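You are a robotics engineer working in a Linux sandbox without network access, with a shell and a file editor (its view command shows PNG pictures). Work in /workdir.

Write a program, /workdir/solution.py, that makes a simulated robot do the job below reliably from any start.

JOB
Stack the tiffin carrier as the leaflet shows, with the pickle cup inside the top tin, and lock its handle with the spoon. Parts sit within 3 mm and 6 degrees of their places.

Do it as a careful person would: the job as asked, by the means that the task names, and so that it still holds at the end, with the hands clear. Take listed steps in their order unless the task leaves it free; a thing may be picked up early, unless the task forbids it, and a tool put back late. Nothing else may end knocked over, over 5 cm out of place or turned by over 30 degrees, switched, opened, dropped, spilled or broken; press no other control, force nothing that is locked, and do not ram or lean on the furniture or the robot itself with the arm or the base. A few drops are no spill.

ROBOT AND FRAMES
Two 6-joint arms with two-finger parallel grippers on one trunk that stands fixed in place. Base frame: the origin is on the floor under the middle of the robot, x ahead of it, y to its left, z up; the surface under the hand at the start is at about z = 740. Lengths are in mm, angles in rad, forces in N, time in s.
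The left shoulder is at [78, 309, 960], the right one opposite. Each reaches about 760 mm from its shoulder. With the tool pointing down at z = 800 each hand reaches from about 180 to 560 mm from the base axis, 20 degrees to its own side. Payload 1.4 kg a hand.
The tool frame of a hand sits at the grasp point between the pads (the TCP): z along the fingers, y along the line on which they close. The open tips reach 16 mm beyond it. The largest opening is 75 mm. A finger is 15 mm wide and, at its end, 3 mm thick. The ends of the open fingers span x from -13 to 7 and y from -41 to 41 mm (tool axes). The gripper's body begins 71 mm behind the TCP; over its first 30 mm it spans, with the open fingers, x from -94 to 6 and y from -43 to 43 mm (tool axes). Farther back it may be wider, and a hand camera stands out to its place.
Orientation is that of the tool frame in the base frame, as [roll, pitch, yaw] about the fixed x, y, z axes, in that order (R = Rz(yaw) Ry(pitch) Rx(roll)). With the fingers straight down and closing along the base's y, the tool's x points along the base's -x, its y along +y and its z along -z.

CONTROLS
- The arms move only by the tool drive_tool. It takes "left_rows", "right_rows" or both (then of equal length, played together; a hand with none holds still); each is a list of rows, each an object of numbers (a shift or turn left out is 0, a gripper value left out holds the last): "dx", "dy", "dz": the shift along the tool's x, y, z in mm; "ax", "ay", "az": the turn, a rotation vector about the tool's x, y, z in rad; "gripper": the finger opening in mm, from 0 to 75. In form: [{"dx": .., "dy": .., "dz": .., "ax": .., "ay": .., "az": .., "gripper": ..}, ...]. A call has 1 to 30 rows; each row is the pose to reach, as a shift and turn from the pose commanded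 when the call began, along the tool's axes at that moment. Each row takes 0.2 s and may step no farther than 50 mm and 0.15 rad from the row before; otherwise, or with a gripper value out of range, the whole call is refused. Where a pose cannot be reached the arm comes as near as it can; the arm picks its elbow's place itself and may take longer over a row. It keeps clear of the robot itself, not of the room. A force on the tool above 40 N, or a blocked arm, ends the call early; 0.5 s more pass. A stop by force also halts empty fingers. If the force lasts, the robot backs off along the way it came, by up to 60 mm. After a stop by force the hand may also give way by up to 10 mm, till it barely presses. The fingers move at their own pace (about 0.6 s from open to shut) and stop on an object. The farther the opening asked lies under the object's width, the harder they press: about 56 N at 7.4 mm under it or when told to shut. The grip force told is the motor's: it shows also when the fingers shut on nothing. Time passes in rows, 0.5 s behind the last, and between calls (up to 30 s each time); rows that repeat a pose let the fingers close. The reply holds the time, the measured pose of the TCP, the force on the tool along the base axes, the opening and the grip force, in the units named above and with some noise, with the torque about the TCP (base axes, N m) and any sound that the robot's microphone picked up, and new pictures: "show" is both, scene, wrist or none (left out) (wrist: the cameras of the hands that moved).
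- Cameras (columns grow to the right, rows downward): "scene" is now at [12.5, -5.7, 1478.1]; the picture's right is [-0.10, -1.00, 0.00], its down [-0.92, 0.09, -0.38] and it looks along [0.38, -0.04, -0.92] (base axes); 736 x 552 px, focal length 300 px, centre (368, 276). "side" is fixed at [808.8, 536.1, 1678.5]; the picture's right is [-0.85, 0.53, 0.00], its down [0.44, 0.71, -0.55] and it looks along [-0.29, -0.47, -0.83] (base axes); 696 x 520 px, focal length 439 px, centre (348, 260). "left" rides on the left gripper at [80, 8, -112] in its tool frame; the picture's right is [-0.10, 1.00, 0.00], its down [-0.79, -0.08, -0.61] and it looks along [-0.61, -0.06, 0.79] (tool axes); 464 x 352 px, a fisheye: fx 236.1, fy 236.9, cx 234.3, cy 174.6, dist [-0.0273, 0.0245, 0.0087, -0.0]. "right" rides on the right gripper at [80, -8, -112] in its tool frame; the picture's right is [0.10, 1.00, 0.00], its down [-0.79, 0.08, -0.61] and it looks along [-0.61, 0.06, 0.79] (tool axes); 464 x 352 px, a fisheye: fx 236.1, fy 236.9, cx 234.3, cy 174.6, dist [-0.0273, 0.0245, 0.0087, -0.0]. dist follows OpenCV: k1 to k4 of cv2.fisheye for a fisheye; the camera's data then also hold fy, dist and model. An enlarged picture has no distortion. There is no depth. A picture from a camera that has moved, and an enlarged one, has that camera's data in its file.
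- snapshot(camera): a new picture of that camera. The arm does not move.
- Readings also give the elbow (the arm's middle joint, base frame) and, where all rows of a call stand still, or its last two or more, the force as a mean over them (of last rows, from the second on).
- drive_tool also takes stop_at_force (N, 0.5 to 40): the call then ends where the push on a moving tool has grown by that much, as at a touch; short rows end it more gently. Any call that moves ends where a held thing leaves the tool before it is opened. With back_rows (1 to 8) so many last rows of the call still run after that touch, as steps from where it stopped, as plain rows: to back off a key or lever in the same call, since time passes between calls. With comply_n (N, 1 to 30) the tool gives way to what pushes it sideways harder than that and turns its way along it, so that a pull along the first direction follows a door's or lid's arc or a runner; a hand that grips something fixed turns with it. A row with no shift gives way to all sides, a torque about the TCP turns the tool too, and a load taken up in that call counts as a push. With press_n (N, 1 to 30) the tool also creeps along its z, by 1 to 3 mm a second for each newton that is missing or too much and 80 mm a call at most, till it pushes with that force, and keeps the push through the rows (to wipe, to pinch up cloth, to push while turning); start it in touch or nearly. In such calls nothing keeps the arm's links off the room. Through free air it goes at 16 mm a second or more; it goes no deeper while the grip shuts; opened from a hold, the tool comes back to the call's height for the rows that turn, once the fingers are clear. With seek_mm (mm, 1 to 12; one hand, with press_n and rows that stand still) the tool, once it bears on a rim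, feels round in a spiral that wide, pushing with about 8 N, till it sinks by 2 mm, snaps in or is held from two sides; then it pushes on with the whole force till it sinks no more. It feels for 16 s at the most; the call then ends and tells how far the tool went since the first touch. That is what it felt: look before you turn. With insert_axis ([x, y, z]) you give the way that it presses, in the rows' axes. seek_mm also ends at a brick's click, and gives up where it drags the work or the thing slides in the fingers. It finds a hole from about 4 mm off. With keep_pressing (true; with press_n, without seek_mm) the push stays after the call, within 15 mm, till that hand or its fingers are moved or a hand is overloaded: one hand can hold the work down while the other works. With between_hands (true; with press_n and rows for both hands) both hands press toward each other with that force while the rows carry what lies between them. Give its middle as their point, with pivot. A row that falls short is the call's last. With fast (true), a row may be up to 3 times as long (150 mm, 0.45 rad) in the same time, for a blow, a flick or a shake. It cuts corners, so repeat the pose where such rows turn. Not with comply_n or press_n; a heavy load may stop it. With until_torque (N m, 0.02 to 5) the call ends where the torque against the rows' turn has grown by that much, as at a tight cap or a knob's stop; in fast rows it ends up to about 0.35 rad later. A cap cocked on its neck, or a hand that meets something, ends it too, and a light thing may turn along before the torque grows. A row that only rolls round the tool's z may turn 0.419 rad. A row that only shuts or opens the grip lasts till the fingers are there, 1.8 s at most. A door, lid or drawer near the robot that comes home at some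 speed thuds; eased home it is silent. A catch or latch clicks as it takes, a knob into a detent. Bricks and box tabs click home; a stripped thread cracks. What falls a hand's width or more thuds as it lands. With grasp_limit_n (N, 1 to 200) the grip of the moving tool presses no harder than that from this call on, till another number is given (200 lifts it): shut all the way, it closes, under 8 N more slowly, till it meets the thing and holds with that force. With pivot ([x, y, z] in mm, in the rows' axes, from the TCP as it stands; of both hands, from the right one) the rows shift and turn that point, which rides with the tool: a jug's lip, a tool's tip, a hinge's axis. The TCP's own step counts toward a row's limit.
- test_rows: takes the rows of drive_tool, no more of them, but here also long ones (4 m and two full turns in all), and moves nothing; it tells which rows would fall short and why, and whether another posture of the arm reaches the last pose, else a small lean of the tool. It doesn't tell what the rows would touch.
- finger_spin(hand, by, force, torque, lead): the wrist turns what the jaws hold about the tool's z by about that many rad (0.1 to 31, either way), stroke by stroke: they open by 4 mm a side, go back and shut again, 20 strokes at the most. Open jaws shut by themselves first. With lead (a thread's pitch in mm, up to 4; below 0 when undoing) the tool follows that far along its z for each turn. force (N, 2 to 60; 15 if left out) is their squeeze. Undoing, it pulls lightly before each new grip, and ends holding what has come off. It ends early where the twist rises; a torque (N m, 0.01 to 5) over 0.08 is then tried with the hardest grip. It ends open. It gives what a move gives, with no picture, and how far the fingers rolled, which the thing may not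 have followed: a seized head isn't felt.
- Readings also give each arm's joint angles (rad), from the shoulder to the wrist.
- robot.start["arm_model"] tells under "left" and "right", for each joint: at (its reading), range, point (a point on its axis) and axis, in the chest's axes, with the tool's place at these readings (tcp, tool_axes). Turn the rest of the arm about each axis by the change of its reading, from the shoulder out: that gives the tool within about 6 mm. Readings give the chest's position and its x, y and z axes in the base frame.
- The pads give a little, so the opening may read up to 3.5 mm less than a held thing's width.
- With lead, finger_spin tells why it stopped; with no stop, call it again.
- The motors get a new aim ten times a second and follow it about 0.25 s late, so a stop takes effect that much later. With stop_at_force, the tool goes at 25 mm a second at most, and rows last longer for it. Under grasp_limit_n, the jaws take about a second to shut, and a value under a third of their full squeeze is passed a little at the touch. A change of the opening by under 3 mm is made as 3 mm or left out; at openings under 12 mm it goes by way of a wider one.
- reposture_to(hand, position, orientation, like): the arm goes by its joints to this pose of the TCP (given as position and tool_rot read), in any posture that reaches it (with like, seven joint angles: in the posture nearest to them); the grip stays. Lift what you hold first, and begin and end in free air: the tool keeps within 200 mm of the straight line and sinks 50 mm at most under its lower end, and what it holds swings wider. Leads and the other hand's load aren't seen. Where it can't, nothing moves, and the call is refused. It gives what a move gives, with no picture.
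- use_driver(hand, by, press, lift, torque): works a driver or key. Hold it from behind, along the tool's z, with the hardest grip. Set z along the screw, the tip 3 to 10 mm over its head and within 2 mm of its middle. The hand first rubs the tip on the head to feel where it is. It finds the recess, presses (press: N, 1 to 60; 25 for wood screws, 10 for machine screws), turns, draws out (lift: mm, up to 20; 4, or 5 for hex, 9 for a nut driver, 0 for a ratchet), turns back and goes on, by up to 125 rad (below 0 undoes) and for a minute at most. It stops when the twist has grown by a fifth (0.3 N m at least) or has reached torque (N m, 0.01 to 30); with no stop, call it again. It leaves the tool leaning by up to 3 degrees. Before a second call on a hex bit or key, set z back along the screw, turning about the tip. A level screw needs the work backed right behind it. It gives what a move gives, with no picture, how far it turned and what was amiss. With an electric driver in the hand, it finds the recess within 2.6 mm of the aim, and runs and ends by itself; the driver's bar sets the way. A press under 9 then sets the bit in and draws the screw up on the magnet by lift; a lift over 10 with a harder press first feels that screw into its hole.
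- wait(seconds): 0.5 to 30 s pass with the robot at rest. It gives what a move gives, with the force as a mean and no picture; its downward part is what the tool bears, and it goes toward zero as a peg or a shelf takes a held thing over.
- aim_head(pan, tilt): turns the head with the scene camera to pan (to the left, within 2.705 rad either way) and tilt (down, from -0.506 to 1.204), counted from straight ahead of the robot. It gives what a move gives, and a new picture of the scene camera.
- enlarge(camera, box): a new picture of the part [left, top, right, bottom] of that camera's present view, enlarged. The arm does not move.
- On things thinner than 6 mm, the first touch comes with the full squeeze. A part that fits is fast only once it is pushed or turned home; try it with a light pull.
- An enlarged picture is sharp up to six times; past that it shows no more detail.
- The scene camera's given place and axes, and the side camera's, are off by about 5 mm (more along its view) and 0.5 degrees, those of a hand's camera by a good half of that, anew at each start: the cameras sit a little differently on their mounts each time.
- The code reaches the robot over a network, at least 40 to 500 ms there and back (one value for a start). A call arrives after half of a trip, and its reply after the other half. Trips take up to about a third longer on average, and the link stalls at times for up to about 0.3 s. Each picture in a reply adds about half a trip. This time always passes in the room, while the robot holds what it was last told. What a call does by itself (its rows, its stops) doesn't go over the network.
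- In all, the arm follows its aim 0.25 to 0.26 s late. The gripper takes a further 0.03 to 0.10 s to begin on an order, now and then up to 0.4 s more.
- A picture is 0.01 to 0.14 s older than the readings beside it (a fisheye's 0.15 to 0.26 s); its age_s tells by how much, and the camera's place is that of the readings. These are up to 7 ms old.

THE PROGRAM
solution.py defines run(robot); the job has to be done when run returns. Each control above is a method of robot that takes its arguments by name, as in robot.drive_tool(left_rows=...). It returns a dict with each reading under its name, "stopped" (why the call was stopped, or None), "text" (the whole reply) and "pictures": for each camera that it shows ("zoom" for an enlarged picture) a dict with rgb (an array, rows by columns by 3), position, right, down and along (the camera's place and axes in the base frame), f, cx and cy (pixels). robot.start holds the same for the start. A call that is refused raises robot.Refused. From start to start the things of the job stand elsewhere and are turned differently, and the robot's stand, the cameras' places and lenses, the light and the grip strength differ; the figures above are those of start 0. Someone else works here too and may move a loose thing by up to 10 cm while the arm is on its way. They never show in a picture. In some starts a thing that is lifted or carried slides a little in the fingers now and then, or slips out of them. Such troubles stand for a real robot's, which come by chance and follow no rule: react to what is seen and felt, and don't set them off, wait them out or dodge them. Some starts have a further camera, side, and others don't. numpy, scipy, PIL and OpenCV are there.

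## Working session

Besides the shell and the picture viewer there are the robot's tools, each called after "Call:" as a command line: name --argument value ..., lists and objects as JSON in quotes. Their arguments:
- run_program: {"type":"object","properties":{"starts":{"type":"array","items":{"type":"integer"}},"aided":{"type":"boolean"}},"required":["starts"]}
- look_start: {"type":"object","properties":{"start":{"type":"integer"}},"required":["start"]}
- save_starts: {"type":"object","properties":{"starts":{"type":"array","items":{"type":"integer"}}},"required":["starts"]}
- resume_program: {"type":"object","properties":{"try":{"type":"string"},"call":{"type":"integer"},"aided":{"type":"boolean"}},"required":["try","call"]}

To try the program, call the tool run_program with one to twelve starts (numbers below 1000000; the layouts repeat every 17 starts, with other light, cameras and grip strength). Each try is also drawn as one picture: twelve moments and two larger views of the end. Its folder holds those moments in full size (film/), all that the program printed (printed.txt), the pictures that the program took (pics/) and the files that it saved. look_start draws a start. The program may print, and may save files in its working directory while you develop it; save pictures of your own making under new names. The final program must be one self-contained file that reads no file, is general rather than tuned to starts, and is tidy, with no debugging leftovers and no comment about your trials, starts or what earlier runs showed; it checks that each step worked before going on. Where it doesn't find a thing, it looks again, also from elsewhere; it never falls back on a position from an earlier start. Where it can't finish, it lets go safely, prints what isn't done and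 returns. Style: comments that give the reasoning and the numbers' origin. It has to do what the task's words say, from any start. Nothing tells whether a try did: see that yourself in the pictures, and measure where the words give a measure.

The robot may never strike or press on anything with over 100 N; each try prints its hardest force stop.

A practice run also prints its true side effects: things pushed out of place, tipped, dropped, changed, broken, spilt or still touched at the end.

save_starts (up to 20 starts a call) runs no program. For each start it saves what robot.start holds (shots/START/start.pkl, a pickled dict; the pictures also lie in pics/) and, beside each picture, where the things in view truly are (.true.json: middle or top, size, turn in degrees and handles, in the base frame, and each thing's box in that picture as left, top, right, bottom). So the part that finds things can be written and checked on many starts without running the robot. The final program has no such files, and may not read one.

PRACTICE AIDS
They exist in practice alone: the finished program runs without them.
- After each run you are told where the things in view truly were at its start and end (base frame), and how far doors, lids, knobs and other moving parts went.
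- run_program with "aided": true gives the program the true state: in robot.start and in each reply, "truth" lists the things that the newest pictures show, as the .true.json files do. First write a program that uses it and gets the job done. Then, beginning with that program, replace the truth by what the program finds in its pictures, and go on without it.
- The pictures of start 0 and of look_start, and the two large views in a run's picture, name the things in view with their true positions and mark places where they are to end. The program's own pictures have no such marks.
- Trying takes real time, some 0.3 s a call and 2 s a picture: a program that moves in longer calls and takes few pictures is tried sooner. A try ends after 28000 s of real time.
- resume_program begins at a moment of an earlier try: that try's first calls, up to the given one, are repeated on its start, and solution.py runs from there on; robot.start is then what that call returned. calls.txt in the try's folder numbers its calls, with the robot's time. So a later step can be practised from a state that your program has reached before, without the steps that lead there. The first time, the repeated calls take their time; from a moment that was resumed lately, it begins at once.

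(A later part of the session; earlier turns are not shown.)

```bash
cd /workdir && cat src/10_geom.py src/20_vision.py
```

```text
import contextlib
import itertools
import re

import cv2
import numpy as np
from scipy.spatial.transform import Rotation

# ---------------------------------------------------------------- geometry
# Poses are 4 x 4 matrices in the base frame; lengths in mm, angles in rad.

DEG = np.pi / 180
X, Y, Z = np.eye(3)
FINGERS_DOWN = np.diag([-1.0, 1.0, -1.0])


def rot(vector):
    return Rotation.from_rotvec(vector).as_matrix()


def rotvec(matrix):
    return Rotation.from_matrix(matrix).as_rotvec()


def pose(position, rotation=np.eye(3)):
    result = np.eye(4)
    result[:3, :3], result[:3, 3] = rotation, position
    return result


def level(position, yaw=0.0):
    return pose(position, rot(Z * yaw))


def shifted(place, shift):
    result = place.copy()
    result[..., :3, 3] += shift
    return result


def apply(place, points):
    """Points (n, 3) in the axes of one or many poses, told in the base frame."""
    return points @ np.swapaxes(place[..., :3, :3], -1, -2) + place[..., None, :3, 3]


def yaw_of(place):
    return np.arctan2(place[1, 0], place[0, 0])


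def roll_of(place):
    return np.arctan2(place[2, 1], place[2, 2])


def tilt_of(place):
    return np.arccos(np.clip(place[2, 2], -1, 1))


def wrap(angle, period=2 * np.pi):
    return (angle + period / 2) % period - period / 2


def norm(vectors):
    return np.linalg.norm(vectors, axis=-1)


def unit(vectors):
    return vectors / np.maximum(norm(vectors), 1e-9)[..., None]


def turn_onto(a, b):
    """The smallest rotation that takes the direction a to the direction b."""
    axis = np.cross(a, b)
    return rot(unit(axis) * np.arctan2(norm(axis), a @ b))


def tool_axes(yaw, lean, roll=0.0):
    """Fingers down, leant about the closing line so that they point toward yaw."""
    return rot(Z * yaw) @ rot(X * roll) @ rot(-Y * lean) @ FINGERS_DOWN


def offset(a, b):
    """The shift and the turn, along the base axes, that lead from the pose a to the pose b."""
    return b[:3, 3] - a[:3, 3], rotvec(b[:3, :3] @ a[:3, :3].T)


def apart(a, b, loose=np.zeros(3)):
    """How far two poses differ, in mm, counting only half along the loose direction.

    A degree counts as 1 mm, as it does at a tin's rim.
    """
    shift, turn = offset(a, b)
    return max(norm(shift - 0.5 * loose * (shift @ loose)), norm(turn) / DEG)


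def between(a, b, share):
    shift, turn = offset(a, b)
    return pose(a[:3, 3] + share * shift, rot(share * turn) @ a[:3, :3])


inv = np.linalg.inv

# -------------------------------------------------------------- kinematics
# Link lengths and ranges are those of robot.start["arm_model"]. The joints here are
# swing, shoulder, elbow bend, wrist pitch, wrist side and roll, alike for both arms.

ARM_FOOT = {"left": np.array([60.0, 300.0, 960.0]), "right": np.array([60.0, -300.0, 960.0])}
SHOULDER_OUT, UPPER_ARM, FOREARM, WRIST_DROP = 20.0, 264.0, 252.24, 74.0
WRIST_IN_TOOL = np.array([-44.0, 0.0, -166.3])
FOREARM_KINK, LINK_RADIUS = 0.2402, 40.0
JOINT_LOW = np.array([-2.58, -1.536, 0.2, -1.536, -1.536, -2.059])  # bend 0 is singular
JOINT_HIGH = np.array([2.58, 2.059, 2.81, 1.536, 1.536, 2.059])


def joints_for(hand, tools):
    """Joint angles for one or many tool poses; too far away shows as bend 0."""
    axes = tools[..., :3, :3]
    wrist = tools[..., :3, 3] + axes @ WRIST_IN_TOOL - ARM_FOOT[hand]
    swing = np.arctan2(wrist[..., 1], wrist[..., 0])
    c, s = np.cos(swing)[..., None], np.sin(swing)[..., None]
    upright = axes @ FINGERS_DOWN
    outward = c * upright[..., 0, :] + s * upright[..., 1, :]
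    sideways = c * upright[..., 1, :] - s * upright[..., 0, :]
    pitch = np.arctan2(outward[..., 2], upright[..., 2, 2])
    side = -np.arcsin(np.clip(sideways[..., 2], -1, 1))
    roll = np.arctan2(sideways[..., 0], sideways[..., 1])
    out = norm(wrist[..., :2]) + WRIST_DROP * np.sin(pitch) - SHOULDER_OUT
    up = wrist[..., 2] + WRIST_DROP * np.cos(pitch)
    cosine = (out**2 + up**2 - UPPER_ARM**2 - FOREARM**2) / (2 * UPPER_ARM * FOREARM)
    bend = np.arccos(np.clip(cosine, -1, 1))
    shoulder = np.arctan2(out, up) - np.arctan2(
        FOREARM * np.sin(bend), UPPER_ARM + FOREARM * np.cos(bend))
    wrist_pitch = pitch - shoulder - bend - FOREARM_KINK + np.pi
    return np.stack([swing, shoulder, bend, wrist_pitch, side, roll], axis=-1)


def tools_at(hand, joints):
    """Tool poses for rows of joint angles."""
    swing, shoulder, bend, wrist_pitch, side, roll = np.atleast_2d(joints).T
    pitch = wrist_pitch + shoulder + bend + FOREARM_KINK - np.pi
    out = (SHOULDER_OUT + UPPER_ARM * np.sin(shoulder) + FOREARM * np.sin(shoulder + bend)
           - WRIST_DROP * np.sin(pitch))
    up = (UPPER_ARM * np.cos(shoulder) + FOREARM * np.cos(shoulder + bend)
          - WRIST_DROP * np.cos(pitch))
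    wrist = ARM_FOOT[hand] + np.column_stack([out * np.cos(swing), out * np.sin(swing), up])
    axes = (rot(np.outer(swing, Z)) @ rot(np.outer(pitch, Y)) @ rot(np.outer(side, X))
            @ rot(np.outer(roll, Z)) @ FINGERS_DOWN)
    tools = np.tile(np.eye(4), (len(swing), 1, 1))
    tools[:, :3, :3], tools[:, :3, 3] = axes, wrist - axes @ WRIST_IN_TOOL
    return tools


def link_points(hand, tools):
    """At each tool pose, middles of the wrist's jutting motor, of the wrist and of the forearm."""
    swing, shoulder, bend, wrist_pitch, *_ = joints_for(hand, tools).T[..., None]

    def along(angle):
        return np.sin(angle) * (np.cos(swing) * X + np.sin(swing) * Y) + np.cos(angle) * Z

    end = (ARM_FOOT[hand] + SHOULDER_OUT * along(np.pi / 2) + UPPER_ARM * along(shoulder)
           + FOREARM * along(shoulder + bend))
    wrist = apply(tools, WRIST_IN_TOOL[None])[:, 0]
    slope = shoulder + bend + FOREARM_KINK
    middles = [wrist + 60 * along(slope + wrist_pitch - np.pi / 2), wrist, (wrist + end) / 2]
    middles += [end - back * along(slope) for back in range(0, 250, 48)]
    return np.stack(middles, axis=1)


def joint_room(hand, tools):
    """How far (rad) the tightest joint is from its end at these poses."""
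    joints = joints_for(hand, tools)
    return np.minimum(joints - JOINT_LOW, JOINT_HIGH - joints).min(axis=-1)


# ------------------------------------------------------------------- parts
# Sizes measured on enlarged pictures. A part's origin is the middle of its foot, with x
# along the posts, lugs or slots; the spoon's is the middle of its axis, x toward the bowl.

TABLE = 740.0
POST_X, POST_TOP = 58.3, 177.0
SILL, WINDOW = 155.0, 7.5  # the lower edge and the side of each post's square window
HEIGHT = {"frame": 8.0, "tin": 48.0, "lid": 20.0, "cup": 23.0, "handle": 46.0, "spoon": 7.0}
RADIUS = {"frame": 60.0, "tin": 55.0, "lid": 55.0, "cup": 23.0}
ROUND = ("lid", "cup")
SHANK_RADIUS, BOWL = 2.5, 79.0
ON_REST = pose(21 * Z, rot(15 * DEG * X))  # how the spoon lies over the table, on its rest
OFF_REST = pose(4.5 * Z, rot(-DEG * Y))

# Colour layers in which an edge is looked for; ANY takes a step either way in any of them.
PALE, TEAL, BRIGHT, BLACK, STEEL, ANY = range(6)

# An edge model is an array with a row for each sample: its point, half the stretch of edge
# that it stands for, the direction in which its layer falls, and the layer.


def edge_rows(points, along, falling, layer):
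    points = np.atleast_2d(points)
    columns = [np.broadcast_to(v, points.shape) for v in (points, along, falling)]
    return np.column_stack(columns + [np.full(len(points), layer)])


def ring(radius, z, layer, falling=1, count=60):
    angles = (np.arange(count) + 0.5) * 2 * np.pi / count
    out = np.column_stack([np.cos(angles), np.sin(angles), np.zeros(count)])
    along = np.cross(Z, out) * min(1.5, np.pi * radius / count)
    return edge_rows(out * radius + Z * z, along, out * falling, layer)


def line(a, b, falling, layer, count):
    a, b = np.asarray(a, float), np.asarray(b, float)
    shares = (np.arange(count) + 0.5) / count
    return edge_rows(a + np.outer(shares, b - a), (b - a) * 0.35 / count, falling, layer)


def toward(edges, eye):
    """For samples on an upright wall round the z axis: how squarely it faces the eye."""
    return np.sum(unit(edges[:, :2]) * unit(eye - edges[:, :3])[:, :2], axis=1)


def box_outline(middle, half, eye, layer, spacing, rounding=0.0, axes=(0, 1, 2)):
    """The edges of a box that form its outline as seen from the eye."""
    rows = [np.zeros((0, 10))]
    core = np.asarray(half, float) - rounding
    for axis, s, t in itertools.product(axes, (-1, 1), (-1, 1)):
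        along, one, other = np.roll(np.eye(3), -axis, axis=0) * [[1], [s], [t]]
        centre = middle + (one + other) * core
        if ((eye - centre) @ one > 0) != ((eye - centre) @ other > 0):
            out = unit(np.cross(along, eye - centre))
            out *= np.sign(out @ (one + other))
            centre = centre + rounding * out
            count = int(2 * core[axis] / spacing)
            if count:
                rows.append(line(centre - along * core, centre + along * core, out, layer, count))
    return np.vstack(rows)


def sight_meets_box(points, eye, middle, half):
    sight = points - eye
    sight[np.abs(sight) < 1e-9] = 1e-9
    a, b = (np.subtract(middle, half) - eye) / sight, (np.add(middle, half) - eye) / sight
    return np.minimum(a, b).max(axis=1) < np.maximum(a, b).min(axis=1)


def frame_edges(eye):
    rows = [EDGES["frame base"](eye)]
    for x in (-POST_X, POST_X):
        # The posts mirror the table, so their sides are faint; their flat tips shine.
        rows.append(box_outline(np.array([x, 0, 90]), (1.5, 7, 73), eye, ANY, 14, axes=(2,)))
        for s in (-1, 1):
            edge = x + 0.7 * s
            rows.append(line((edge, -3, POST_TOP), (edge, 3, POST_TOP), s * X, PALE, 3))
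            rows.append(line((x - 0.5, 3 * s, POST_TOP), (x + 0.5, 3 * s, POST_TOP),
                             s * Y, PALE, 3))
    return np.vstack(rows)


def tin_edges(eye):
    lugs = []
    for s, t in itertools.product((-1, 1), repeat=2):
        lugs.append(line((56 * s, 8.2 * t, 42), (64 * s, 8.2 * t, 42), -t * Y, PALE, 3))
        lugs.append(line((56 * s, 11.2 * t, 42), (64 * s, 11.2 * t, 42), t * Y, PALE, 3))
        lugs.append(line((64 * s, 8.2 * t, 42), (64 * s, 11.2 * t, 42), s * X, PALE, 1))
    lugs = np.vstack(lugs)
    sight = eye - lugs[:, :3]
    at_rim = lugs[:, :2] + sight[:, :2] * 6 / np.maximum(sight[:, 2:], 1)
    return np.vstack([ring(55, 48, PALE, count=80), lugs[norm(at_rim) > 56]])


def lid_edges(eye):
    """The flange's top: against what lies behind it on the far side, else against shade."""
    far, near = ring(55.1, 20, TEAL), ring(55.2, 20, BRIGHT)
    inner, knob = ring(49.4, 20, BRIGHT, falling=-1, count=40), ring(10, 14.3, BRIGHT, count=16)
    return np.vstack([far[toward(far, eye) < 0.08], near[toward(near, eye) >= 0.08],
                      inner[toward(inner, eye) < -0.1], knob[toward(knob, eye) > 0.1]])


def seated_lid_edges(eye):
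    """From low down, the tin's bright rim outshines the flange's top; its foot shows better."""
    far, near = ring(55.1, 20, TEAL), ring(55, 17.7, TEAL)
    inner, knob = ring(49.4, 20, BRIGHT, falling=-1, count=48), ring(10, 14.3, BRIGHT, count=16)
    return np.vstack([far[toward(far, eye) < 0], near[toward(near, eye) >= 0],
                      inner, knob[toward(knob, eye) > 0.1]])


def handle_edges(eye):
    boxes = [((0, 0, 2.5), (55, 13.8, 2.5), 0), ((0, 0, 2.5), (8.9, 31.9, 2.5), 0),
             ((0, 0, 41.5), (8.8, 31.8, 4.5), 3.4)]
    for s in (-1, 1):
        boxes += [((65.85 * s, 0, 2.5), (4.85, 13.8, 2.5), 0),
                  ((0, 28.2 * s, 21), (8.8, 3.5, 17), 1.5)]
        boxes += [((58 * s, 10.95 * t, 2.5), (3, 2.85, 2.5), 0) for t in (-1, 1)]
    edges = np.vstack([box_outline(np.array(middle), half, eye, BLACK, 4.2, rounding)
                       for middle, half, rounding in boxes])
    beside = edges[:, :3] + 1.6 * edges[:, 6:9]
    covered = [sight_meets_box(beside, eye, middle, half) for middle, half, _ in boxes]
    return edges[~np.any(covered, axis=0)]


def finger_edges(_):
    """The outline of the wide-open fingertips in their own hand's camera, in tool axes."""
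    rows = []
    for s in (-1, 1):
        rows += [line((5, 38.2 * s, 16), (5, 40.4 * s, 16), Z, BLACK, 4),
                 line((5, 40.7 * s, 15), (5, 45.3 * s, -10), s * Y, BLACK, 8),
                 line((4, 37.75 * s, 16), (-7, 37.9 * s, 16), Z, BLACK, 3),
                 line((-10, 37.9 * s, 14), (-33.6, 37.9 * s, -20), -X, BLACK, 12)]
    return np.vstack(rows)


def shank_edges(eye):
    rise = np.arctan2(eye[2], eye[1])
    across = np.array([0, -np.sin(rise), np.cos(rise)])
    rows = [line(-100 * X - 0.4 * across, -100 * X + 0.4 * across, -X, STEEL, 2)]
    for s in (-1, 1):
        side = np.vstack([line((-100, 0.7, 0), (-94, SHANK_RADIUS, 0), s * across, STEEL, 2),
                          line((-94, SHANK_RADIUS, 0), (56, SHANK_RADIUS, 0), s * across, STEEL, 22)])
        # The shank is a mirror. Seen squarely, it is grey only where it throws the sight above
        # the horizon; seen lengthwise, it is grey from side to side.
        lengthwise = np.abs(unit(eye - side[:, :3])[:, 0]) ** 3
        share = s * lengthwise + (1 - lengthwise) * np.sin((s + 1) * np.pi / 4 - rise / 2)
        for column in (1, 4):
            side[:, column:column + 2] = np.outer(side[:, column] * share, across[1:])
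        rows.append(side)
    return np.vstack(rows)


def spoon_edges(eye):
    bowl = ring(1, 0.3, STEEL, count=36)
    bowl[:, :6] *= [21, 14, 1, 14, 9, 0]
    bowl[:, 0] += BOWL
    return np.vstack([shank_edges(eye), bowl[bowl[:, 0] > 59.5]])


# A model's name begins with its part's kind.
EDGES = {"frame": frame_edges, "frame base": lambda _: ring(RADIUS["frame"], HEIGHT["frame"], PALE),
         "tin": tin_edges, "lid": lid_edges, "lid in tin": seated_lid_edges,
         "cup": lambda _: ring(RADIUS["cup"], HEIGHT["cup"], PALE, count=48),
         "cup in tin": lambda _: ring(RADIUS["cup"], HEIGHT["cup"], BRIGHT, falling=-1, count=48),
         "handle": handle_edges, "spoon": spoon_edges, "spoon shank": shank_edges,
         "fingers": finger_edges}

# ------------------------------------------------------------------ vision


def camera_place(picture):
    axes = np.column_stack([picture["right"], picture["down"], picture["along"]])
    return pose(picture["position"], Rotation.from_matrix(axes).as_matrix())


def is_table(rgb):
    """The table is a dull red: green is about 0.67 of red, and blue nearly as strong."""
    r, g, b = np.moveaxis(rgb, -1, 0)
    return (g < 0.8 * r) & (g < 1.33 * b)


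class View:
    """A picture without distortion, its camera's pose, and its colour layers."""

    def __init__(self, picture, place):
        self.place, self.f = place, picture["f"]
        self.centre = np.array([picture["cx"], picture["cy"]]) - 0.5
        rgb = picture["rgb"].astype(np.float32)
        self.size = np.array(rgb.shape[1::-1])
        # Exposure differs between cameras, so the table's red is brought to 100.
< truncated lines 364-445 >
... np.argmax(np.sqrt(peaks) * np.exp(-0.5 * (offsets / reach) ** 2), axis=1)
    a, b, c = before[rows, best], here[rows, best], after[rows, best]
    fraction = np.clip(0.5 * (c - a) / np.maximum(2 * b - a - c, 1e-6), -0.5, 0.5)
    return offsets[best] + pitch * fraction, peaks[rows, best]


class Fit:
    """A fitted pose; of the samples in view, `share` lie on a step, and `seen` of them all."""

    def __init__(self, place, hits=0.0, shown=1, total=1):
        self.place, self.share, self.seen = place, hits / max(shown, 1), hits / total

    @property
    def good(self):
        return self.share > 0.5 and self.seen > 0.22


def spreads(sideways, height, tilt, turn, roll=None):
    """How far a guess may be off (mm, degrees): along its own x, y and z, and about them."""
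    return np.array([sideways, sideways, height, (roll or tilt) * DEG, tilt * DEG, turn * DEG])


def spread_axes(guess):
    """Takes a shift and turn from the base axes to those of the guess, laid level."""
    return np.kron(np.eye(2), rot(-Z * yaw_of(guess)))


FREE = spreads(50, 12, 8, 15)
UNLEVELLED = spreads(50, 12, 0.6, 15)
STANDING = spreads(50, 0.2, 0.01, 15)
UPRIGHT = spreads(50, 0.4, 0.3, 15)  # for the frame, whose posts show the camera's tilt


def refine(place, sights, spread, reaches, prior=None):
    """Pulls edges onto the steps in (model, view, hiding bodies) triples: robust least squares."""
    prior = place if prior is None else prior
    stiffness = spread_axes(prior).T / np.square(spread) @ spread_axes(prior)
    if sights[0][0].startswith(ROUND):
        stiffness[3:, 3:] += 1e6 * np.outer(prior[:3, 2], prior[:3, 2])  # no spin shows
    for reach in reaches:
        matches, shown, total = [], 0, 0
        for model, view, bodies in sights:
            drawn = Drawn(model, place, view, bodies)
            if len(drawn.pixels) < 8:
                return Fit(place)
            scale = view.scale_at(drawn.points.mean(axis=0))
            across, height = find_steps(view, drawn, max(reach * scale, 1.5))
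            matches.append((view, apply(inv(place), drawn.points), drawn.normal / scale,
                            drawn.pixels + across[:, None] * drawn.normal,
                            np.minimum(height / 18, 1)))
            shown, total = shown + len(across), total + drawn.total
        for _ in range(4):
            astray = np.concatenate(offset(prior, place))
            matrix, pull, hits = stiffness.copy(), -stiffness @ astray, 0.0
            for view, local, normal, found, strength in matches:
                points = apply(place, local)
                pixels = view.project(points)
                miss = np.sum((found - pixels) * normal, axis=1)
                slope = np.column_stack([np.sum((view.project(points + 0.01 * axis) - pixels)
                                                * normal, axis=1) for axis in (X, Y, Z)]) / 0.01
                slope = np.hstack([slope, np.cross(points - place[:3, 3], slope)])
                # Neighbouring samples err together, so each counts as good to 0.4 mm only.
                weight = strength / (1 + (2.5 * miss / reach) ** 2) ** 2 / 0.4**2
                matrix += slope.T @ (weight[:, None] * slope)
                pull += slope.T @ (weight * miss)
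                hits += np.sum((strength > 0) * np.exp(-(miss / 0.6) ** 4))
            step = np.linalg.solve(matrix, pull)
            place = pose(place[:3, 3] + step[:3], rot(step[3:]) @ place[:3, :3])
    return Fit(place, hits, shown, total)


class Slopes:
    """A shrunken picture's gradients, for scoring many poses of a model quickly."""

    def __init__(self, view, cell):
        self.cell = max(cell, 1.0)
        blurred = cv2.GaussianBlur(view.layers, (0, 0), 0.7 * self.cell)
        columns, rows = (np.arange(0, n, self.cell) for n in view.size)
        down, right = np.gradient(sample(blurred, np.dstack(np.meshgrid(columns, rows))),
                                  axis=(0, 1))
        slopes = np.stack([right, down], axis=-1)
        self.slopes = np.pad(slopes[:, :, [PALE, TEAL, BRIGHT, BLACK, STEEL, BRIGHT]],
                             ((1, 1), (1, 1), (0, 0), (0, 0)))

    def best_shift(self, drawn, span):
        """The best score of the drawn edges within span px either way, and its shift."""
        steps = np.arange(-int(span / self.cell), int(span / self.cell) + 1)
        cells = np.rint(drawn.pixels / self.cell).astype(int) + 1
        columns = np.clip(cells[:, :1] + steps, 0, self.slopes.shape[1] - 1)[:, None]
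        rows = np.clip(cells[:, 1:] + steps, 0, self.slopes.shape[0] - 1)[:, :, None]
        layer = drawn.layer[:, None, None]
        fall = -np.einsum("nijk,nk->nij", self.slopes[rows, columns, layer], drawn.normal)
        score = np.clip(np.where(layer == ANY, np.abs(fall), fall) / 9, -0.3, 1).sum(axis=0)
        row, column = np.unravel_index(np.argmax(score), score.shape)
        return score[row, column] / drawn.total, steps[[column, row]] * self.cell


def spun(place, angle):
    return place @ level((0, 0, 0), angle)


def locate(kind, guess, view, span, spread=FREE, turn=8 * DEG, riders=(), bodies=()):
    """Finds a part within span mm and turn rad of a guess.

    riders are bodies that hide it and go with it (in its axes); bodies stay where they are.
    """
    def hiding(place):
        return [apply(place, body) for body in riders] + list(bodies)

    # Only from close by does a wrong distance matter, and a shift change the part's looks.
    close = norm(guess[:3, 3] - view.eye) < 400 and spread[2] > 5
    depths = np.linspace(-0.75, 0.75, 7 if span > 15 else 3) * span if close else (0,)
    has_ring = kind not in ("handle", "spoon")
    turns = [0] if has_ring else np.linspace(-turn, turn, 2 * int(turn / (2.5 * DEG)) + 1)
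    # The search goes by the plainest feature, which is the top or the spoon's bowl.
    pivot = pose(BOWL * X if close and kind == "spoon" else HEIGHT.get(kind.split()[0], 0) * Z)
    middle = guess @ pivot
    scale = view.scale_at(middle[:3, 3])
    coarse = Slopes(view, 1.5 * scale)
    for reach in (span, 5) if close else (span,):
        sight, tries = unit(middle[:3, 3] - view.eye), []
        for angle, depth in itertools.product(turns, depths):
            place = shifted(spun(middle, angle) @ inv(pivot), sight * depth)
            drawn = Drawn(kind, place, view, hiding(place))
            if len(drawn.pixels) >= 8:
                score, shift = coarse.best_shift(drawn, reach * scale)
                shift = view.place[:3, :2] @ shift / view.scale_at(middle[:3, 3] + sight * depth)
                if not close:
                    shift -= sight * shift[2] / sight[2]
                tries.append((score, shifted(place, shift), shift))
        tries.sort(key=lambda t: -t[0])
        middle = shifted(middle, tries[0][2]) if tries else middle
    best = Fit(guess)
    plain = "frame base" if close and kind == "frame" else kind  # near posts catch on anything
    for place in [place for _, place, _ in tries[:3 if has_ring else 6]] + [guess]:
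        rough = refine(place, [(plain, view, hiding(place))], spread, (3.5, 2.5, 1.6)).place
        fits = [refine(rough, [(kind, view, hiding(rough))], spread, (1.0, 0.8), place)]
        if turn and kind in ("tin", "frame"):
            # The ring is placed; the lugs or posts now tell the turn. That starts afresh from
            # the guess, for an edge may have been drawn to its neighbour.
            ringed = spun(rough, wrap(yaw_of(place) - yaw_of(rough)))
            fine, slack = Slopes(view, 0.7 * scale), 3 * scale * (kind == "frame")
            angle = max(np.arange(-turn, turn, DEG), key=lambda a: fine.best_shift(
                Drawn(kind, spun(ringed, a), view, hiding(ringed)), slack)[0])
            fits.append(refine(spun(ringed, angle), [(kind, view, hiding(ringed))], spread,
                               (2.0, 1.4, 1.0, 0.8), prior=spun(place, angle)))
        for fit in fits[-1:] if kind == "tin" else fits:
            # A fit that strays far beyond the guess's spread has caught something else.
            astray = np.abs(spread_axes(guess) @ np.concatenate(offset(guess, fit.place))) / spread
            if fit.seen > best.seen and astray[2:5].max() < 3.5:
                best = fit
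        if best.share > 0.85:
            break
    return best


def shank_shown(places, view, bodies):
    """For each pose of the spoon, how many mm of its shank are greyer than both their sides."""
    points = apply(places, np.outer(np.arange(-96, 54, 5), X))
    across = unit(np.cross(points - view.eye, places[:, None, :3, 0]))
    left, *middle, right = (sample(view.layers, view.project(points + side * across))[..., STEEL]
                            for side in (-3.8, -1.2, 0, 1.2, 3.8))
    ridge = np.max(middle, axis=0) - np.maximum(left, right)
    hidden = view.covered(view.project(points).reshape(-1, 2), bodies).reshape(ridge.shape)
    return 5 * np.sum(np.clip((ridge - 4) / 14, 0, 1) * ~hidden, axis=1)


def triangulate(place, sights, span, spread):
    """Slides each end of the spoon along the first view's sight till the second view agrees."""
    (_, first, _), (_, second, bodies) = sights
    sight = unit(place[:3, 3] - first.eye)
    hinge = unit(np.cross(sight, place[:3, 0])) / 100  # a mm at the spoon's ends
    steps = np.array(list(itertools.product(np.arange(-span, span + 1), repeat=2)))
    tries = np.array([pose(place[:3, 3] + depth * sight, rot(tip * hinge) @ place[:3, :3])
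                      for depth, tip in steps])
    score = shank_shown(tries, second, bodies) * np.exp(-0.1 * (norm(steps * [1, 1.5]) / span) ** 2)
    fit = refine(tries[np.argmax(score)], sights, spread, (2.0, 1.4, 1.0, 0.8), prior=place)
    return fit if shank_shown(fit.place[None], second, bodies)[0] > 22 else Fit(place)


class Plan:
    """A view laid flat on the table, CELL mm to the pixel, with x down the rows."""

    CELL = 3.0
    XS, YS = np.arange(90, 1020, CELL), np.arange(-850, 1000, CELL)
    # Each kind's colour, the height of its plainest face, and its half length and width.
    SHAPES = {"frame": ("steel", 8, 60, 60), "tin": ("steel", 48, 55, 55),
              "lid": ("teal", 14, 55, 55), "cup": ("steel", 23, 22, 22),
              "handle": ("black", 3, 71, 13), "spoon": ("steel", 20, 100, 14)}

    def __init__(self, view):
        self.view = view
        r, g, b = np.moveaxis(view.rgb, -1, 0)
        grey = np.clip((g / (r + 1) - 0.74) / 0.14, 0, 1) * (g < 1.3 * r) * (g < 1.3 * b)
        colours = {"table": is_table(cv2.GaussianBlur(view.rgb, (0, 0), 1)),
                   "teal": np.clip((g - 1.2 * r) / 15, 0, 1),
                   "steel": grey * np.clip((g - 52) / 20, 0, 1),
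                   "black": grey * np.clip((76 - g) / 15, 0, 1)}
        self.colours = {name: image.astype(np.float32) for name, image in colours.items()}

    def flat(self, colour, height=0.0):
        points = np.stack(np.meshgrid(self.XS, self.YS, [TABLE + height], indexing="ij"), -1)
        pixels = self.view.project(points[:, :, 0]).astype(np.float32)
        return cv2.remap(self.colours[colour], pixels, None, cv2.INTER_LINEAR)

    def stencil(self, kind, yaw):
        """Weights that give a shape's mean colour less that of a band round it."""
        _, _, length, width = self.SHAPES[kind]
        steps = np.arange(-(length + 12) // self.CELL, 1) * self.CELL
        x, y = np.meshgrid(*[np.r_[steps, -steps[-2::-1]]] * 2, indexing="ij")
        x, y = x * np.cos(yaw) + y * np.sin(yaw), y * np.cos(yaw) - x * np.sin(yaw)
        if length == width:
            pieces = [np.hypot(x, y) - length]
        elif kind == "spoon":
            pieces = [np.hypot((x - BOWL) / 1.5, y) - width,
                      np.maximum(np.abs(x + 22) - 76, np.abs(y) - 2.2)]
        else:
            pieces = [np.maximum(np.abs(x) - length, np.abs(y) - width)]
        weights = 0.0
        for outside in pieces:
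            inside, band = outside < 0, (outside > 3) & (outside < 10)
            weights += inside / inside.sum() - band / band.sum()
        return (weights / len(pieces)).astype(np.float32)

    def candidates(self, kind, count, lift=0.0):
        """Rough poses of up to count patches shaped and coloured like this kind, best first."""
        colour, height, length, width = self.SHAPES[kind]
        image = self.flat(colour, height + lift)
        yaws = ([0.0] if length == width else
                np.arange(0, 360, 2.5) * DEG if kind == "spoon" else np.arange(0, 180, 5) * DEG)
        score, best_yaw = np.full(image.shape, -1.0), np.zeros(image.shape)
        for yaw in yaws:
            match = cv2.filter2D(image, -1, self.stencil(kind, yaw))
            best_yaw[match > score] = yaw
            score = np.maximum(score, match)
        # Parts have table round them; patches on the leaflet, the walls and the arms don't.
        side = 2 * int((length + 45) / self.CELL) + 1
        score *= np.minimum(cv2.blur(self.flat("table", height + lift), (side, side)) / 0.3, 1)
        found = []
        while len(found) < count and score.max() > 0.33:
            i, j = np.unravel_index(np.argmax(score), score.shape)
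            place = level((self.XS[i], self.YS[j], TABLE + lift), best_yaw[i, j])
            found.append(place @ ON_REST if kind == "spoon" else place)
            score[np.hypot(self.XS[:, None] - self.XS[i], self.YS - self.YS[j]) < length + 20] = -1
        return found

    def patches(self, mask, least_area):
        """Bounds (x from, x to, y from, y to) of the connected patches of a flat mask."""
        _, _, stats, _ = cv2.connectedComponentsWithStats(mask.astype(np.uint8))
        return [(self.XS[i], self.XS[i + rows - 1], self.YS[j], self.YS[j + columns - 1])
                for j, i, columns, rows, area in stats[1:] if area * self.CELL**2 > least_area]

    def table_bounds(self):
        table = cv2.morphologyEx(self.flat("table"), cv2.MORPH_OPEN, np.ones((5, 5))) > 0.5
        bounds = np.array(self.patches(table, 1500)).reshape(-1, 4)
        if not len(bounds):
            return None
        return bounds[:, 0].min(), bounds[:, 1].max(), bounds[:, 2].min(), bounds[:, 3].max()

    def tall_things(self, table):
        """Bounds of things on the table that are larger than any part, such as the leaflet."""
        side = 2 * int(64 / self.CELL) + 1
        solid = cv2.medianBlur((self.flat("table") < 0.5).astype(np.uint8), 5)
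        solid = cv2.morphologyEx(solid, cv2.MORPH_OPEN, np.ones((side, side)))
        solid[(self.XS < 480) | (self.XS > table[1] - 25)] = 0  # nearer are the parked arms
        solid[:, (self.YS < table[2] + 25) | (self.YS > table[3] - 25)] = 0
        return self.patches(solid, 8000)

    def free_radius(self):
        """For each cell, how far it is to anything that isn't bare table."""
        table = cv2.medianBlur((self.flat("table") > 0.5).astype(np.uint8), 3)
        return cv2.distanceTransform(table, cv2.DIST_L2, 5) * self.CELL
```

```bash
cd /workdir && sed -n 188,280p src/20_vision.py
```

```text
        self.centre = np.array([picture["cx"], picture["cy"]]) - 0.5
        rgb = picture["rgb"].astype(np.float32)
        self.size = np.array(rgb.shape[1::-1])
        # Exposure differs between cameras, so the table's red is brought to 100.
        table = rgb[::4, ::4][is_table(rgb[::4, ::4])]
        if len(table) > 200:
            rgb *= 100 / np.clip(np.median(table[:, 0]), 60, 170)
        self.rgb = rgb
        r, g, b = np.moveaxis(rgb, -1, 0)
        light = np.maximum(r, g)
        tint = np.abs(r - g) / (light + 10)  # tells a black part from its shadow
        # A mirror may be white or nearly black, but it is greyer than table, wood and lids.
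        steel = 25 * np.log(light + 10) - 130 * np.abs(r - (g + b) / 2) / (light + 10)
        self.layers = np.dstack([1.3 * (g - 0.67 * r), 0.7 * (g - r), g,
                                 -0.35 * light - 100 * tint, steel])

    @property
    def eye(self):
        return self.place[:3, 3]

    def project(self, points):
        local = (points - self.eye) @ self.place[:3, :3]
        return self.centre + self.f * local[..., :2] / np.maximum(local[..., 2:], 1.0)

    def on_plane(self, pixels, z):
        flat = (np.asarray(pixels) - self.centre) / self.f
        rays = np.concatenate([flat, np.ones_like(flat[..., :1])], -1) @ self.place[:3, :3].T
        return self.eye + rays * (z - self.eye[2]) / np.minimum(rays[..., 2:], -1e-3)

    def scale_at(self, point):
        """Pixels per millimetre."""
        return self.f / max((point - self.eye) @ self.place[:3, 2], 30.0)

    def covered(self, pixels, bodies):
        """Which pixels lie outside the picture or within the outline of a convex body."""
        hidden = np.any((pixels < 2) | (pixels > self.size - 3), axis=1)
        for body in bodies:
            hidden |= inside_hull(pixels, self.project(body))
        return hidden


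def inside_hull(points, corners):
    hull = cv2.convexHull(corners.astype(np.float32))[:, 0]
    sides, offsets = np.roll(hull, -1, axis=0) - hull, points[:, None] - hull
    return np.all(sides[:, 0] * offsets[..., 1] >= sides[:, 1] * offsets[..., 0], axis=1)


def sample(image, pixels):
    flat = pixels.reshape(pixels.shape[0], -1, 2).astype(np.float32)
    values = cv2.remap(image, flat, None, cv2.INTER_LINEAR, borderMode=cv2.BORDER_REPLICATE)
    return values.reshape(pixels.shape[:-1] + image.shape[2:])


class Drawn:
    """The edges of a part at a pose as a view would show them, less what bodies hide."""

    def __init__(self, kind, place, view, bodies=()):
        edges = EDGES[kind]((view.eye - place[:3, 3]) @ place[:3, :3])
        self.total = len(edges)
        edges = edges[~view.covered(view.project(apply(place, edges[:, :3])), bodies)]
        self.points, self.layer = apply(place, edges[:, :3]), edges[:, 9].astype(int)
        self.pixels = view.project(self.points)
        self.along = view.project(self.points + edges[:, 3:6] @ place[:3, :3].T) - self.pixels
        falling = view.project(self.points + 0.1 * edges[:, 6:9] @ place[:3, :3].T) - self.pixels
        normal = unit(self.along[:, ::-1] * [1, -1])
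        self.normal = normal * np.sign(np.sum(normal * falling, axis=1))[:, None]


def find_steps(view, drawn, reach):
    """Offset (px) and height of the likeliest step across each sample; height 0 if none."""
    pitch, blur = 0.5, 0.9
    kernel = np.arange(-5, 6) * pitch
    kernel = -kernel * np.exp(-0.5 * (kernel / blur) ** 2)
    kernel /= kernel[kernel > 0].sum()
    count = int(reach / pitch) + 7
    offsets = np.arange(-count, count + 1) * pitch
    pixels = (drawn.pixels[:, None, None] + offsets[:, None] * drawn.normal[:, None, None]
              + np.linspace(-1, 1, 7)[:, None, None] * drawn.along[:, None, None])
    profile = sample(view.layers, pixels).mean(axis=1)
    fall = np.lib.stride_tricks.sliding_window_view(profile, len(kernel), axis=1) @ kernel
    fall = np.dstack([fall, 1.5 * norm(fall[..., :STEEL])])
    rows = np.arange(len(fall))
    fall, offsets = fall[rows, :, drawn.layer], offsets[6:-6]
    before, here, after = fall[:, :-2], fall[:, 1:-1], fall[:, 2:]
    peaks = np.where((here >= before) & (here > after) & (here > 6), here, 0)
    best = np.argmax(np.sqrt(peaks) * np.exp(-0.5 * (offsets / reach) ** 2), axis=1)
    a, b, c = before[rows, best], here[rows, best], after[rows, best]
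    fraction = np.clip(0.5 * (c - a) / np.maximum(2 * b - a - c, 1e-6), -0.5, 0.5)
    return offsets[best] + pitch * fraction, peaks[rows, best]


class Fit:
    """A fitted pose; of the samples in view, `share` lie on a step, and `seen` of them all."""
```

```bash
cd /workdir && cat src/30_plan.py
```

```text
# ---------------------------------------------------------------- planning
# The gripper's shape, in tool axes, is from the task's figures and from side views: a
# finger is a triangle with a 12 mm tip at z = 16, upright on its +x side and slanting on
# the other, and it thickens from 3 mm at the tip to 26 mm at its root.


def finger_section(z):
    """A finger's least x and its thickness at this z."""
    return (np.interp(z, (-64, -50, -31, 16), (-94, -90, -50, -7)),
            np.interp(z, (-55, -12, 16), (26, 8, 3)))


def corners(middle, half):
    return np.add(middle, np.multiply(half, list(itertools.product((-1, 1), repeat=3))))


def drum(radius, low, high, middle=(0, 0, 0)):
    return np.vstack([ring(radius, z, 0, count=20)[:, :3] for z in (low, high)]) + middle


def gripper_balls(opening):
    """Spheres (x, y, z, radius) that fill the gripper and its camera."""
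    balls = []
    for z in (13, 6, -2, -11, -21, -32, -44, -56):
        back, thickness = finger_section(z)
        radius = max(thickness / 2, 3)
        for x in np.linspace(back + radius, 5 - radius, int((5 - back) / (1.2 * radius + 5)) + 1):
            balls += [(x, s * (opening + thickness) / 2, z, radius) for s in (-1, 1)]
    balls += [(x, y, -79, 14) for x in np.linspace(-83, -5, 6) for y in (-30, -10, 10, 30)]
    balls += [(-44, 0, z, 32) for z in (-110, -135, -166)]
    balls += [(x, 0, -124, 11) for x in range(-5, 75, 14)] + [(89, 0, -124, 25)]
    return np.array(balls, float)


def gripper_bodies(opening, fingers_only=False):
    """Convex bodies, 2 mm oversize, that cover the gripper in a picture."""
    bodies = []
    for s, levels in itertools.product((-1, 1), ((18, -12), (-12, -31), (-31, -50, -66))):
        bodies.append(np.array([(x, s * y, z) for z in levels
                                for x in (finger_section(z)[0] - 2, 7)
                                for y in (opening / 2 - 1, opening / 2 + 2 + finger_section(z)[1])]))
    bodies.append(corners((-44, 0, -79), (52, 46, 15)))
    if not fingers_only:
        bodies += [drum(33, -200, -90, (-44, 0, 0)), corners((30, 0, -124), (50, 13, 8)),
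                   corners((89, 0, -124), (20, 24, 20))]
    return bodies


def link_bodies(hand, tool):
    """Convex bodies that cover the wrist and the forearm in a picture."""
    ball = LINK_RADIUS * unit(np.array(list(itertools.product((-1, 0, 1), repeat=3))))
    motor, wrist, _, end, *_, elbow = link_points(hand, tool[None])[0]
    return [ball + motor] + [np.vstack([ball + end, ball + other]) for other in (wrist, elbow)]


def part_body(kind):
    """Points whose hull holds the part."""
    if kind == "handle":
        return np.vstack([corners((0, 0, 2.5), (71, 14, 2.5)), corners((0, 0, 23), (9, 32, 23))])
    if kind == "spoon":
        return np.vstack([corners((0, 0, 0), (100, 2.5, 2.5)), corners((BOWL, 0, -2), (15, 14, 3))])
    body = drum(RADIUS[kind], 0, HEIGHT[kind])
    if kind == "tin":
        return np.vstack([body, corners((0, 0, 36), (64, 11, 7))])
    if kind == "frame":
        return np.vstack([body, corners((0, 0, POST_TOP), (60, 7, 0))])
    return body


def part_balls(kind):
    if kind == "spoon":
        return np.array([(x, 0, 0, 12 if x > 60 else 4) for x in np.linspace(-96, 88, 12)])
    if kind == "handle":
        return np.array([(x, y, 5, 6) for x in np.linspace(-66, 66, 9) for y in (-9, 9)]
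                        + [(0, y, z, 10) for y in (-24, 24) for z in (10, 36)])
    points = [drum(RADIUS[kind] - 6, 7, max(HEIGHT[kind] - 7, 7)), [(0, 0, 7)]]
    if kind == "tin":
        points.append(corners((0, 0, 36), (58, 5, 0))[::2])
    if kind == "frame":
        points.append([(x, 0, z) for x in (-POST_X, POST_X) for z in range(30, 180, 20)])
    return np.pad(np.vstack(points), ((0, 0), (0, 1)), constant_values=7.0)


def moved_balls(place, balls):
    return np.column_stack([apply(place, balls[:, :3]), balls[:, 3]])


def laden_balls(opening, kind, in_hand):
    return np.vstack([gripper_balls(opening), moved_balls(in_hand, part_balls(kind))])


class Solid:
    """An obstacle: a box, or with a bore an upright tube (bore 0: a cylinder)."""

    def __init__(self, place, middle, half, bore=None):
        self.place, self.half, self.bore = place @ pose(middle), np.array(half, float), bore

    def distance(self, points):
        local = np.abs((points - self.place[:3, 3]) @ self.place[:3, :3])
        if self.bore is None:
            beyond = local - self.half
        else:
            radius = np.hypot(local[..., 0], local[..., 1])
            wall = np.maximum(radius - self.half[0], self.bore - radius)
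            beyond = np.stack([wall, local[..., 2] - self.half[2]], axis=-1)
        return norm(np.maximum(beyond, 0)) + np.minimum(beyond.max(axis=-1), 0)


def block(x0, x1, y0, y1, z0, z1):
    low, high = np.array([x0, y0, z0]), np.array([x1, y1, z1])
    return Solid(np.eye(4), (low + high) / 2, (high - low) / 2)


def part_solids(kind, place):
    if kind == "handle":
        return [Solid(place, (0, 0, 2.5), (71, 14, 2.5)), Solid(place, (0, 0, 23), (9, 32, 23))]
    if kind == "spoon":
        return [Solid(place, (0, 0, -8), (100, 20, 14))]  # with the rest under it
    radius, half = RADIUS[kind], HEIGHT[kind] / 2
    solids = [Solid(place, Z * half, (radius, radius, half), 53 if kind == "tin" else 0)]
    for s in (-1, 1):
        if kind == "tin":
            solids.append(Solid(place, (59 * s, 0, 36), (5, 11, 7)))
        if kind == "frame":
            solids.append(Solid(place, (POST_X * s, 0, POST_TOP / 2), (1.5, 7, POST_TOP / 2)))
    return solids


def plate_moved(ahead):
    """The robot's mounting plate, with the 12 mm added by which the robot itself keeps off it."""
    return block(-80, 162 + ahead, -440, 440, 785, 860)


# The plate, the head column and the arms' feet, from the head camera's pictures.
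ROBOT = [plate_moved(0), Solid(np.eye(4), (0, 0, 1200), (50, 50, 400), 0)]
ROBOT += [Solid(np.eye(4), foot, (50, 50, 120), 0) for foot in ARM_FOOT.values()]


def least_gaps(points, radii, solids):
    """For each set of balls, the least gap to the obstacles, up to 60 mm."""
    gaps, middles = np.full(len(points), 60.0), points.mean(axis=1)
    extent = (norm(points - middles[:, None]) + radii).max()
    for solid in solids:
        near = solid.distance(middles) < extent + 60
        if near.any():
            gaps[near] = np.minimum(gaps[near], (solid.distance(points[near]) - radii).min(axis=1))
    return gaps


def clearance(hand, tools, balls, solids):
    """At each tool pose, the least gap that the arm and the balls on its tool leave."""
    points, radii = apply(tools, balls[:, :3]), balls[:, 3]
    # Fingertips and held parts may come right down to the table; larger balls may not.
    over_table = (points[..., 2] - radii - TABLE + np.where(radii < 13, 25, 0)).min(axis=1)
    return np.minimum.reduce([over_table, least_gaps(points, radii, solids),
                              least_gaps(link_points(hand, tools), LINK_RADIUS, solids)])


class Grasp:
    """A way to hold a part. Grasps of one family differ only by the part's symmetry."""

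    def __init__(self, kind, family, point, depth, yaw, lean, cost, roll=0.0, span=None):
        """The fingers' lowest corner lies depth under the point, their overlap centred on it."""
        self.family, self.cost = (family, lean), cost
        self.width, self.opening = span or SPANS[kind]
        axes = tool_axes(yaw, lean, roll)
        down, ahead = rot(Y * lean) @ Z, rot(Y * lean) @ X
        outline = np.array([(5, 0, -64), (5, 0, 16), (-7, 0, 16), (-50, 0, -31)], float)
        rise = (outline[1] - outline) @ down
        middle = (np.interp(depth, rise[1::-1], outline[1::-1] @ ahead)
                  + np.interp(depth, rise[1:], outline[1:] @ ahead)) / 2
        self.pad = middle * ahead + (outline[1] @ down - depth) * down
        self.tool = pose(point - axes @ self.pad, axes)  # in the part's axes
        # The way in has two stops: just over the part, and before that one drawn back along
        # the fingers, from where the hand's camera sees the part beyond the fingertips.
        top = POST_TOP if kind == "frame" else HEIGHT[kind]
        back = -Z / np.cos(lean)
        over = (back if kind == "frame" else -down) * (top - point[2] + depth + 8)
        self.way_in = np.array([pose(over + 32 * back), pose(over), np.eye(4)])


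# The opening that the fingers read on each part, and the opening with which they come to it.
SPANS = {"tin": (3.2, 22), "frame": (2.7, 24), "lid": (18.4, 36), "cup": (44.5, 58),
         "handle": (17.5, 38), "spoon": (4.5, 15)}


def grasps_of(kind):
    """Ways to hold a part, each with a cost; a strong lean is for reach only."""
    def leans(*degrees, best=15):
        return [(d * DEG, ((d - best) / 22) ** 2) for d in degrees]

    grasps, half_turns = [], (0, np.pi)
    if kind == "tin":  # by the wall, clear of the lugs
        for angle, flip, way, (lean, cost) in itertools.product(
                np.arange(50, 131, 10) * DEG, half_turns, (-1, 1), leans(0, 10, 20, 30, 40, 50)):
            grasps.append(Grasp(kind, (angle, way), rot(Z * (angle + flip)) @ (54, 0, 41), 15,
                                angle + flip + way * np.pi / 2, lean, cost))
    elif kind == "frame":  # by a post's faces or its edges, under the window
        for flip, (lean, cost) in itertools.product(half_turns, leans(0, 10, 20, 30, 40, 50)):
            post = rot(Z * flip) @ (POST_X, 0, 150)
            for yaw in (-90, 90):
                grasps.append(Grasp(kind, yaw, post, 16, flip + yaw * DEG, lean, cost))
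            for yaw in (0, 180):
                grasps.append(Grasp(kind, yaw, post, 16, flip + yaw * DEG, lean, cost + 2,
                                    span=(13.5, 36)))
    elif kind in ROUND:  # the lid by its knob, the cup across
        z, depth = (10.5, 5.5) if kind == "lid" else (19, 8)
        for yaw, (lean, cost) in itertools.product(
                np.arange(0, 360, 10) * DEG, leans(10, 20, 30, 38)):
            grasps.append(Grasp(kind, None, Z * z, depth, yaw, lean, cost))
    elif kind == "bowl":
        # The spoon by its bowl's rim, where it can pivot up and down. The fingers have to meet
        # it squarely: 20 degrees askew, it rolls out from between them.
        for roll, (lean, cost) in itertools.product((-5, 0, 5), leans(0, 10, 20, 30)):
            grasps.append(Grasp("spoon", roll, X * BOWL, 13, np.pi, lean,
                                cost + abs(roll) / 3, roll * DEG, span=(26.5, 42)))
    elif kind == "handle":  # by the top of the arch, across it or from end to end
        for flip, (lean, cost) in itertools.product(half_turns, leans(0, 10, 20, 30, 40, best=5)):
            grasps += [Grasp(kind, "across", Z * 41, 9, flip + np.pi / 2, lean, cost),
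                       Grasp(kind, "along", Z * 39, 8, flip, lean, cost + 3, span=(63, 75))]
    else:
        # The spoon by its shank, as near the bowl as the rest's block at x = 31 allows; rolled
        # where the robot's plate is in the way. It may be let go 7.5 degrees off the flat on
        # which it lay, and still settles on that; so much a family spans. The wrist can't roll
        # at the stack as far as the last family does, which leaves the spoon on its next flat.
        families = [(roll, roll - 7.5) for roll in np.arange(-30, 8, 7.5)] + [(-15, -45, -52.5)]
        for rolls, (lean, cost) in itertools.product(families, leans(0, 10, 20, 30, best=22)):
            grasps += [Grasp(kind, rolls, X * 18, 4.5, np.pi, lean, cost + ((roll + 8) / 25) ** 2,
                             -roll * DEG) for roll in rolls]
    return grasps


GRASPS = {kind: grasps_of(kind) for kind in [*HEIGHT, "bowl"]}
LEAST_ROOM, LEAST_GAP = 0.14, 5.0  # rad to a joint's end, mm to an obstacle


def strain(hand, sweeps, balls, solids):
    """Cost of each of many short moves (moves, poses, 4, 4); infinite where one can't be made.

    The tool is up to 6 degrees from where it reads, so joints need room left to correct that.
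    """
    room = joint_room(hand, sweeps).min(axis=1)
    cost = np.full(len(sweeps), np.inf)
    able = room > LEAST_ROOM
    if able.any():
        gap = clearance(hand, sweeps[able].reshape(-1, 4, 4), balls, solids)
        gap = gap.reshape(able.sum(), -1).min(axis=1)
        bend = joints_for(hand, sweeps[able])[..., 2].min(axis=1)
        spare = (UPPER_ARM + FOREARM) * (1 - np.cos(bend / 2))  # reach left, in mm
        cost[able] = np.where((gap > LEAST_GAP) & (spare > 18),
                              3 * np.exp((LEAST_ROOM - room[able]) / 0.09)
                              + 4 * np.exp((LEAST_GAP - np.maximum(gap, 0)) / 6)
                              + 4 * np.exp((18 - spare) / 12), np.inf)
    return cost


def own_cost(_, grasp):
    return grasp.cost


def best_by_family(hand, kind, place, solids, entry=None, further_cost=lambda *_: 0):
    """For each family, (cost, grasp) of its best grasp on a part at this place.

    entry lists the shifts from the place through which the held part has to come to it.
    """
    best = {}
    for opening in {grasp.opening for grasp in GRASPS[kind]}:
        grasps = [grasp for grasp in GRASPS[kind] if grasp.opening == opening]
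        sweeps = place @ np.array([grasp.tool @ grasp.way_in for grasp in grasps])
        if entry is not None:
            ends = np.vstack([entry, 0 * Z])
            sweeps = np.stack([shifted(sweeps[:, -1], shift)
                               for shift in [*ends, *(ends[1:] + ends[:-1]) / 2]], axis=1)
        for grasp, cost in zip(grasps, strain(hand, sweeps, gripper_balls(opening), solids)):
            lowest = best.get(grasp.family, (np.inf,))[0]
            if cost < lowest and (cost := cost + further_cost(hand, grasp)) < lowest:
                best[grasp.family] = cost, grasp
    return best


def swung(hand, a, b, count):
    """Poses from a to b that swing round the arm's foot, which keeps them in its reach."""
    ends = []
    for tool in (a, b):
        wrist = apply(tool, WRIST_IN_TOOL[None])[0] - ARM_FOOT[hand]
        swing = np.arctan2(wrist[1], wrist[0])
        angles = Rotation.from_matrix(rot(-Z * swing) @ tool[:3, :3] @ FINGERS_DOWN).as_euler("ZXY")
        ends.append([swing, norm(wrist[:2]), wrist[2], *angles])
    swing, out, up, yaw, roll, pitch = np.linspace(*ends, count).T
    axes = Rotation.from_euler("ZXY", np.c_[yaw + swing, roll, pitch]).as_matrix() @ FINGERS_DOWN
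    tools = np.tile(np.eye(4), (count, 1, 1))
    tools[:, :3, :3] = axes
    tools[:, :3, 3] = (ARM_FOOT[hand] + np.c_[out * np.cos(swing), out * np.sin(swing), up]
                       - axes @ WRIST_IN_TOOL)
    return tools


def effort(tools):
    """Running length of a chain of poses, a radian counting as 300 mm."""
    turns = rotvec(tools[1:, :3, :3] @ np.swapaxes(tools[:-1, :3, :3], 1, 2))
    steps = np.maximum(norm(np.diff(tools[:, :3, 3], axis=0)), 300 * norm(turns))
    return np.r_[0, np.cumsum(steps)]


def paced(chain, stride):
    """Poses along a chain, stride mm apart at most, starting and ending gently."""
    along = effort(chain)
    count = int(np.ceil(along[-1] / stride))
    steps = np.ones(1) if count < 2 else np.r_[0.4, np.ones(count - 1), 0.55, 0.25]
    rows = []
    for length in np.cumsum(steps) / steps.sum() * along[-1]:
        index = np.interp(length, along, np.arange(len(chain)))
        low = min(int(index), len(chain) - 2)
        rows.append(between(chain[low], chain[low + 1], index - low))
    return rows


def route(hand, start, goal, balls, solids):
    """A chain of poses from start to goal, raised and drawn in where it must be, or None."""
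    def leg(a, b):
        return swung(hand, a, b, int(effort(swung(hand, a, b, 5))[-1] / 12) + 2)

    def detours(end):
        inward = unit((ARM_FOOT[hand] - end[:3, 3]) * [1, 1, 0])
        rises = {0} | {z - end[2, 3] for z in (860, 915, 950, 980, 1010) if z > end[2, 3]}
        sidesteps = [inward * back for back in (0, 60, 130, 220, -60)]
        sidesteps += [X * 80 + Y * 140 * np.sign(ARM_FOOT[hand][1])]  # round the back of a post
        ways = [leg(end, shifted(end, Z * up + step)) for up in sorted(rises) for step in sidesteps]
        gap = min(clearance(hand, end[None], balls, solids)[0], 20) - 4
        return [way for way in ways if joint_room(hand, way).min() > room
                and clearance(hand, way, balls, solids).min() > gap]

    room = min(joint_room(hand, np.array([start, goal])).min() - 0.02, 0.05)
    pairs = sorted(itertools.product(detours(start), detours(goal)),
                   key=lambda p: sum(norm(a[:3, 3] - b[:3, 3]) for a, b in (
                       (start, p[0][-1]), (p[0][-1], p[1][-1]), (p[1][-1], goal))))
    best, best_gap = None, 8.0
    for leaving, arriving in pairs:
        middle = leg(leaving[-1], arriving[-1])
        if joint_room(hand, middle).min() > room:
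            gap = clearance(hand, middle, balls, solids).min()
            if gap > best_gap:
                best, best_gap = np.concatenate([leaving, middle, arriving[::-1]]), gap + 1
            if gap > 26:  # covers the arm's sag and the cameras' error together
                break
    return best
```

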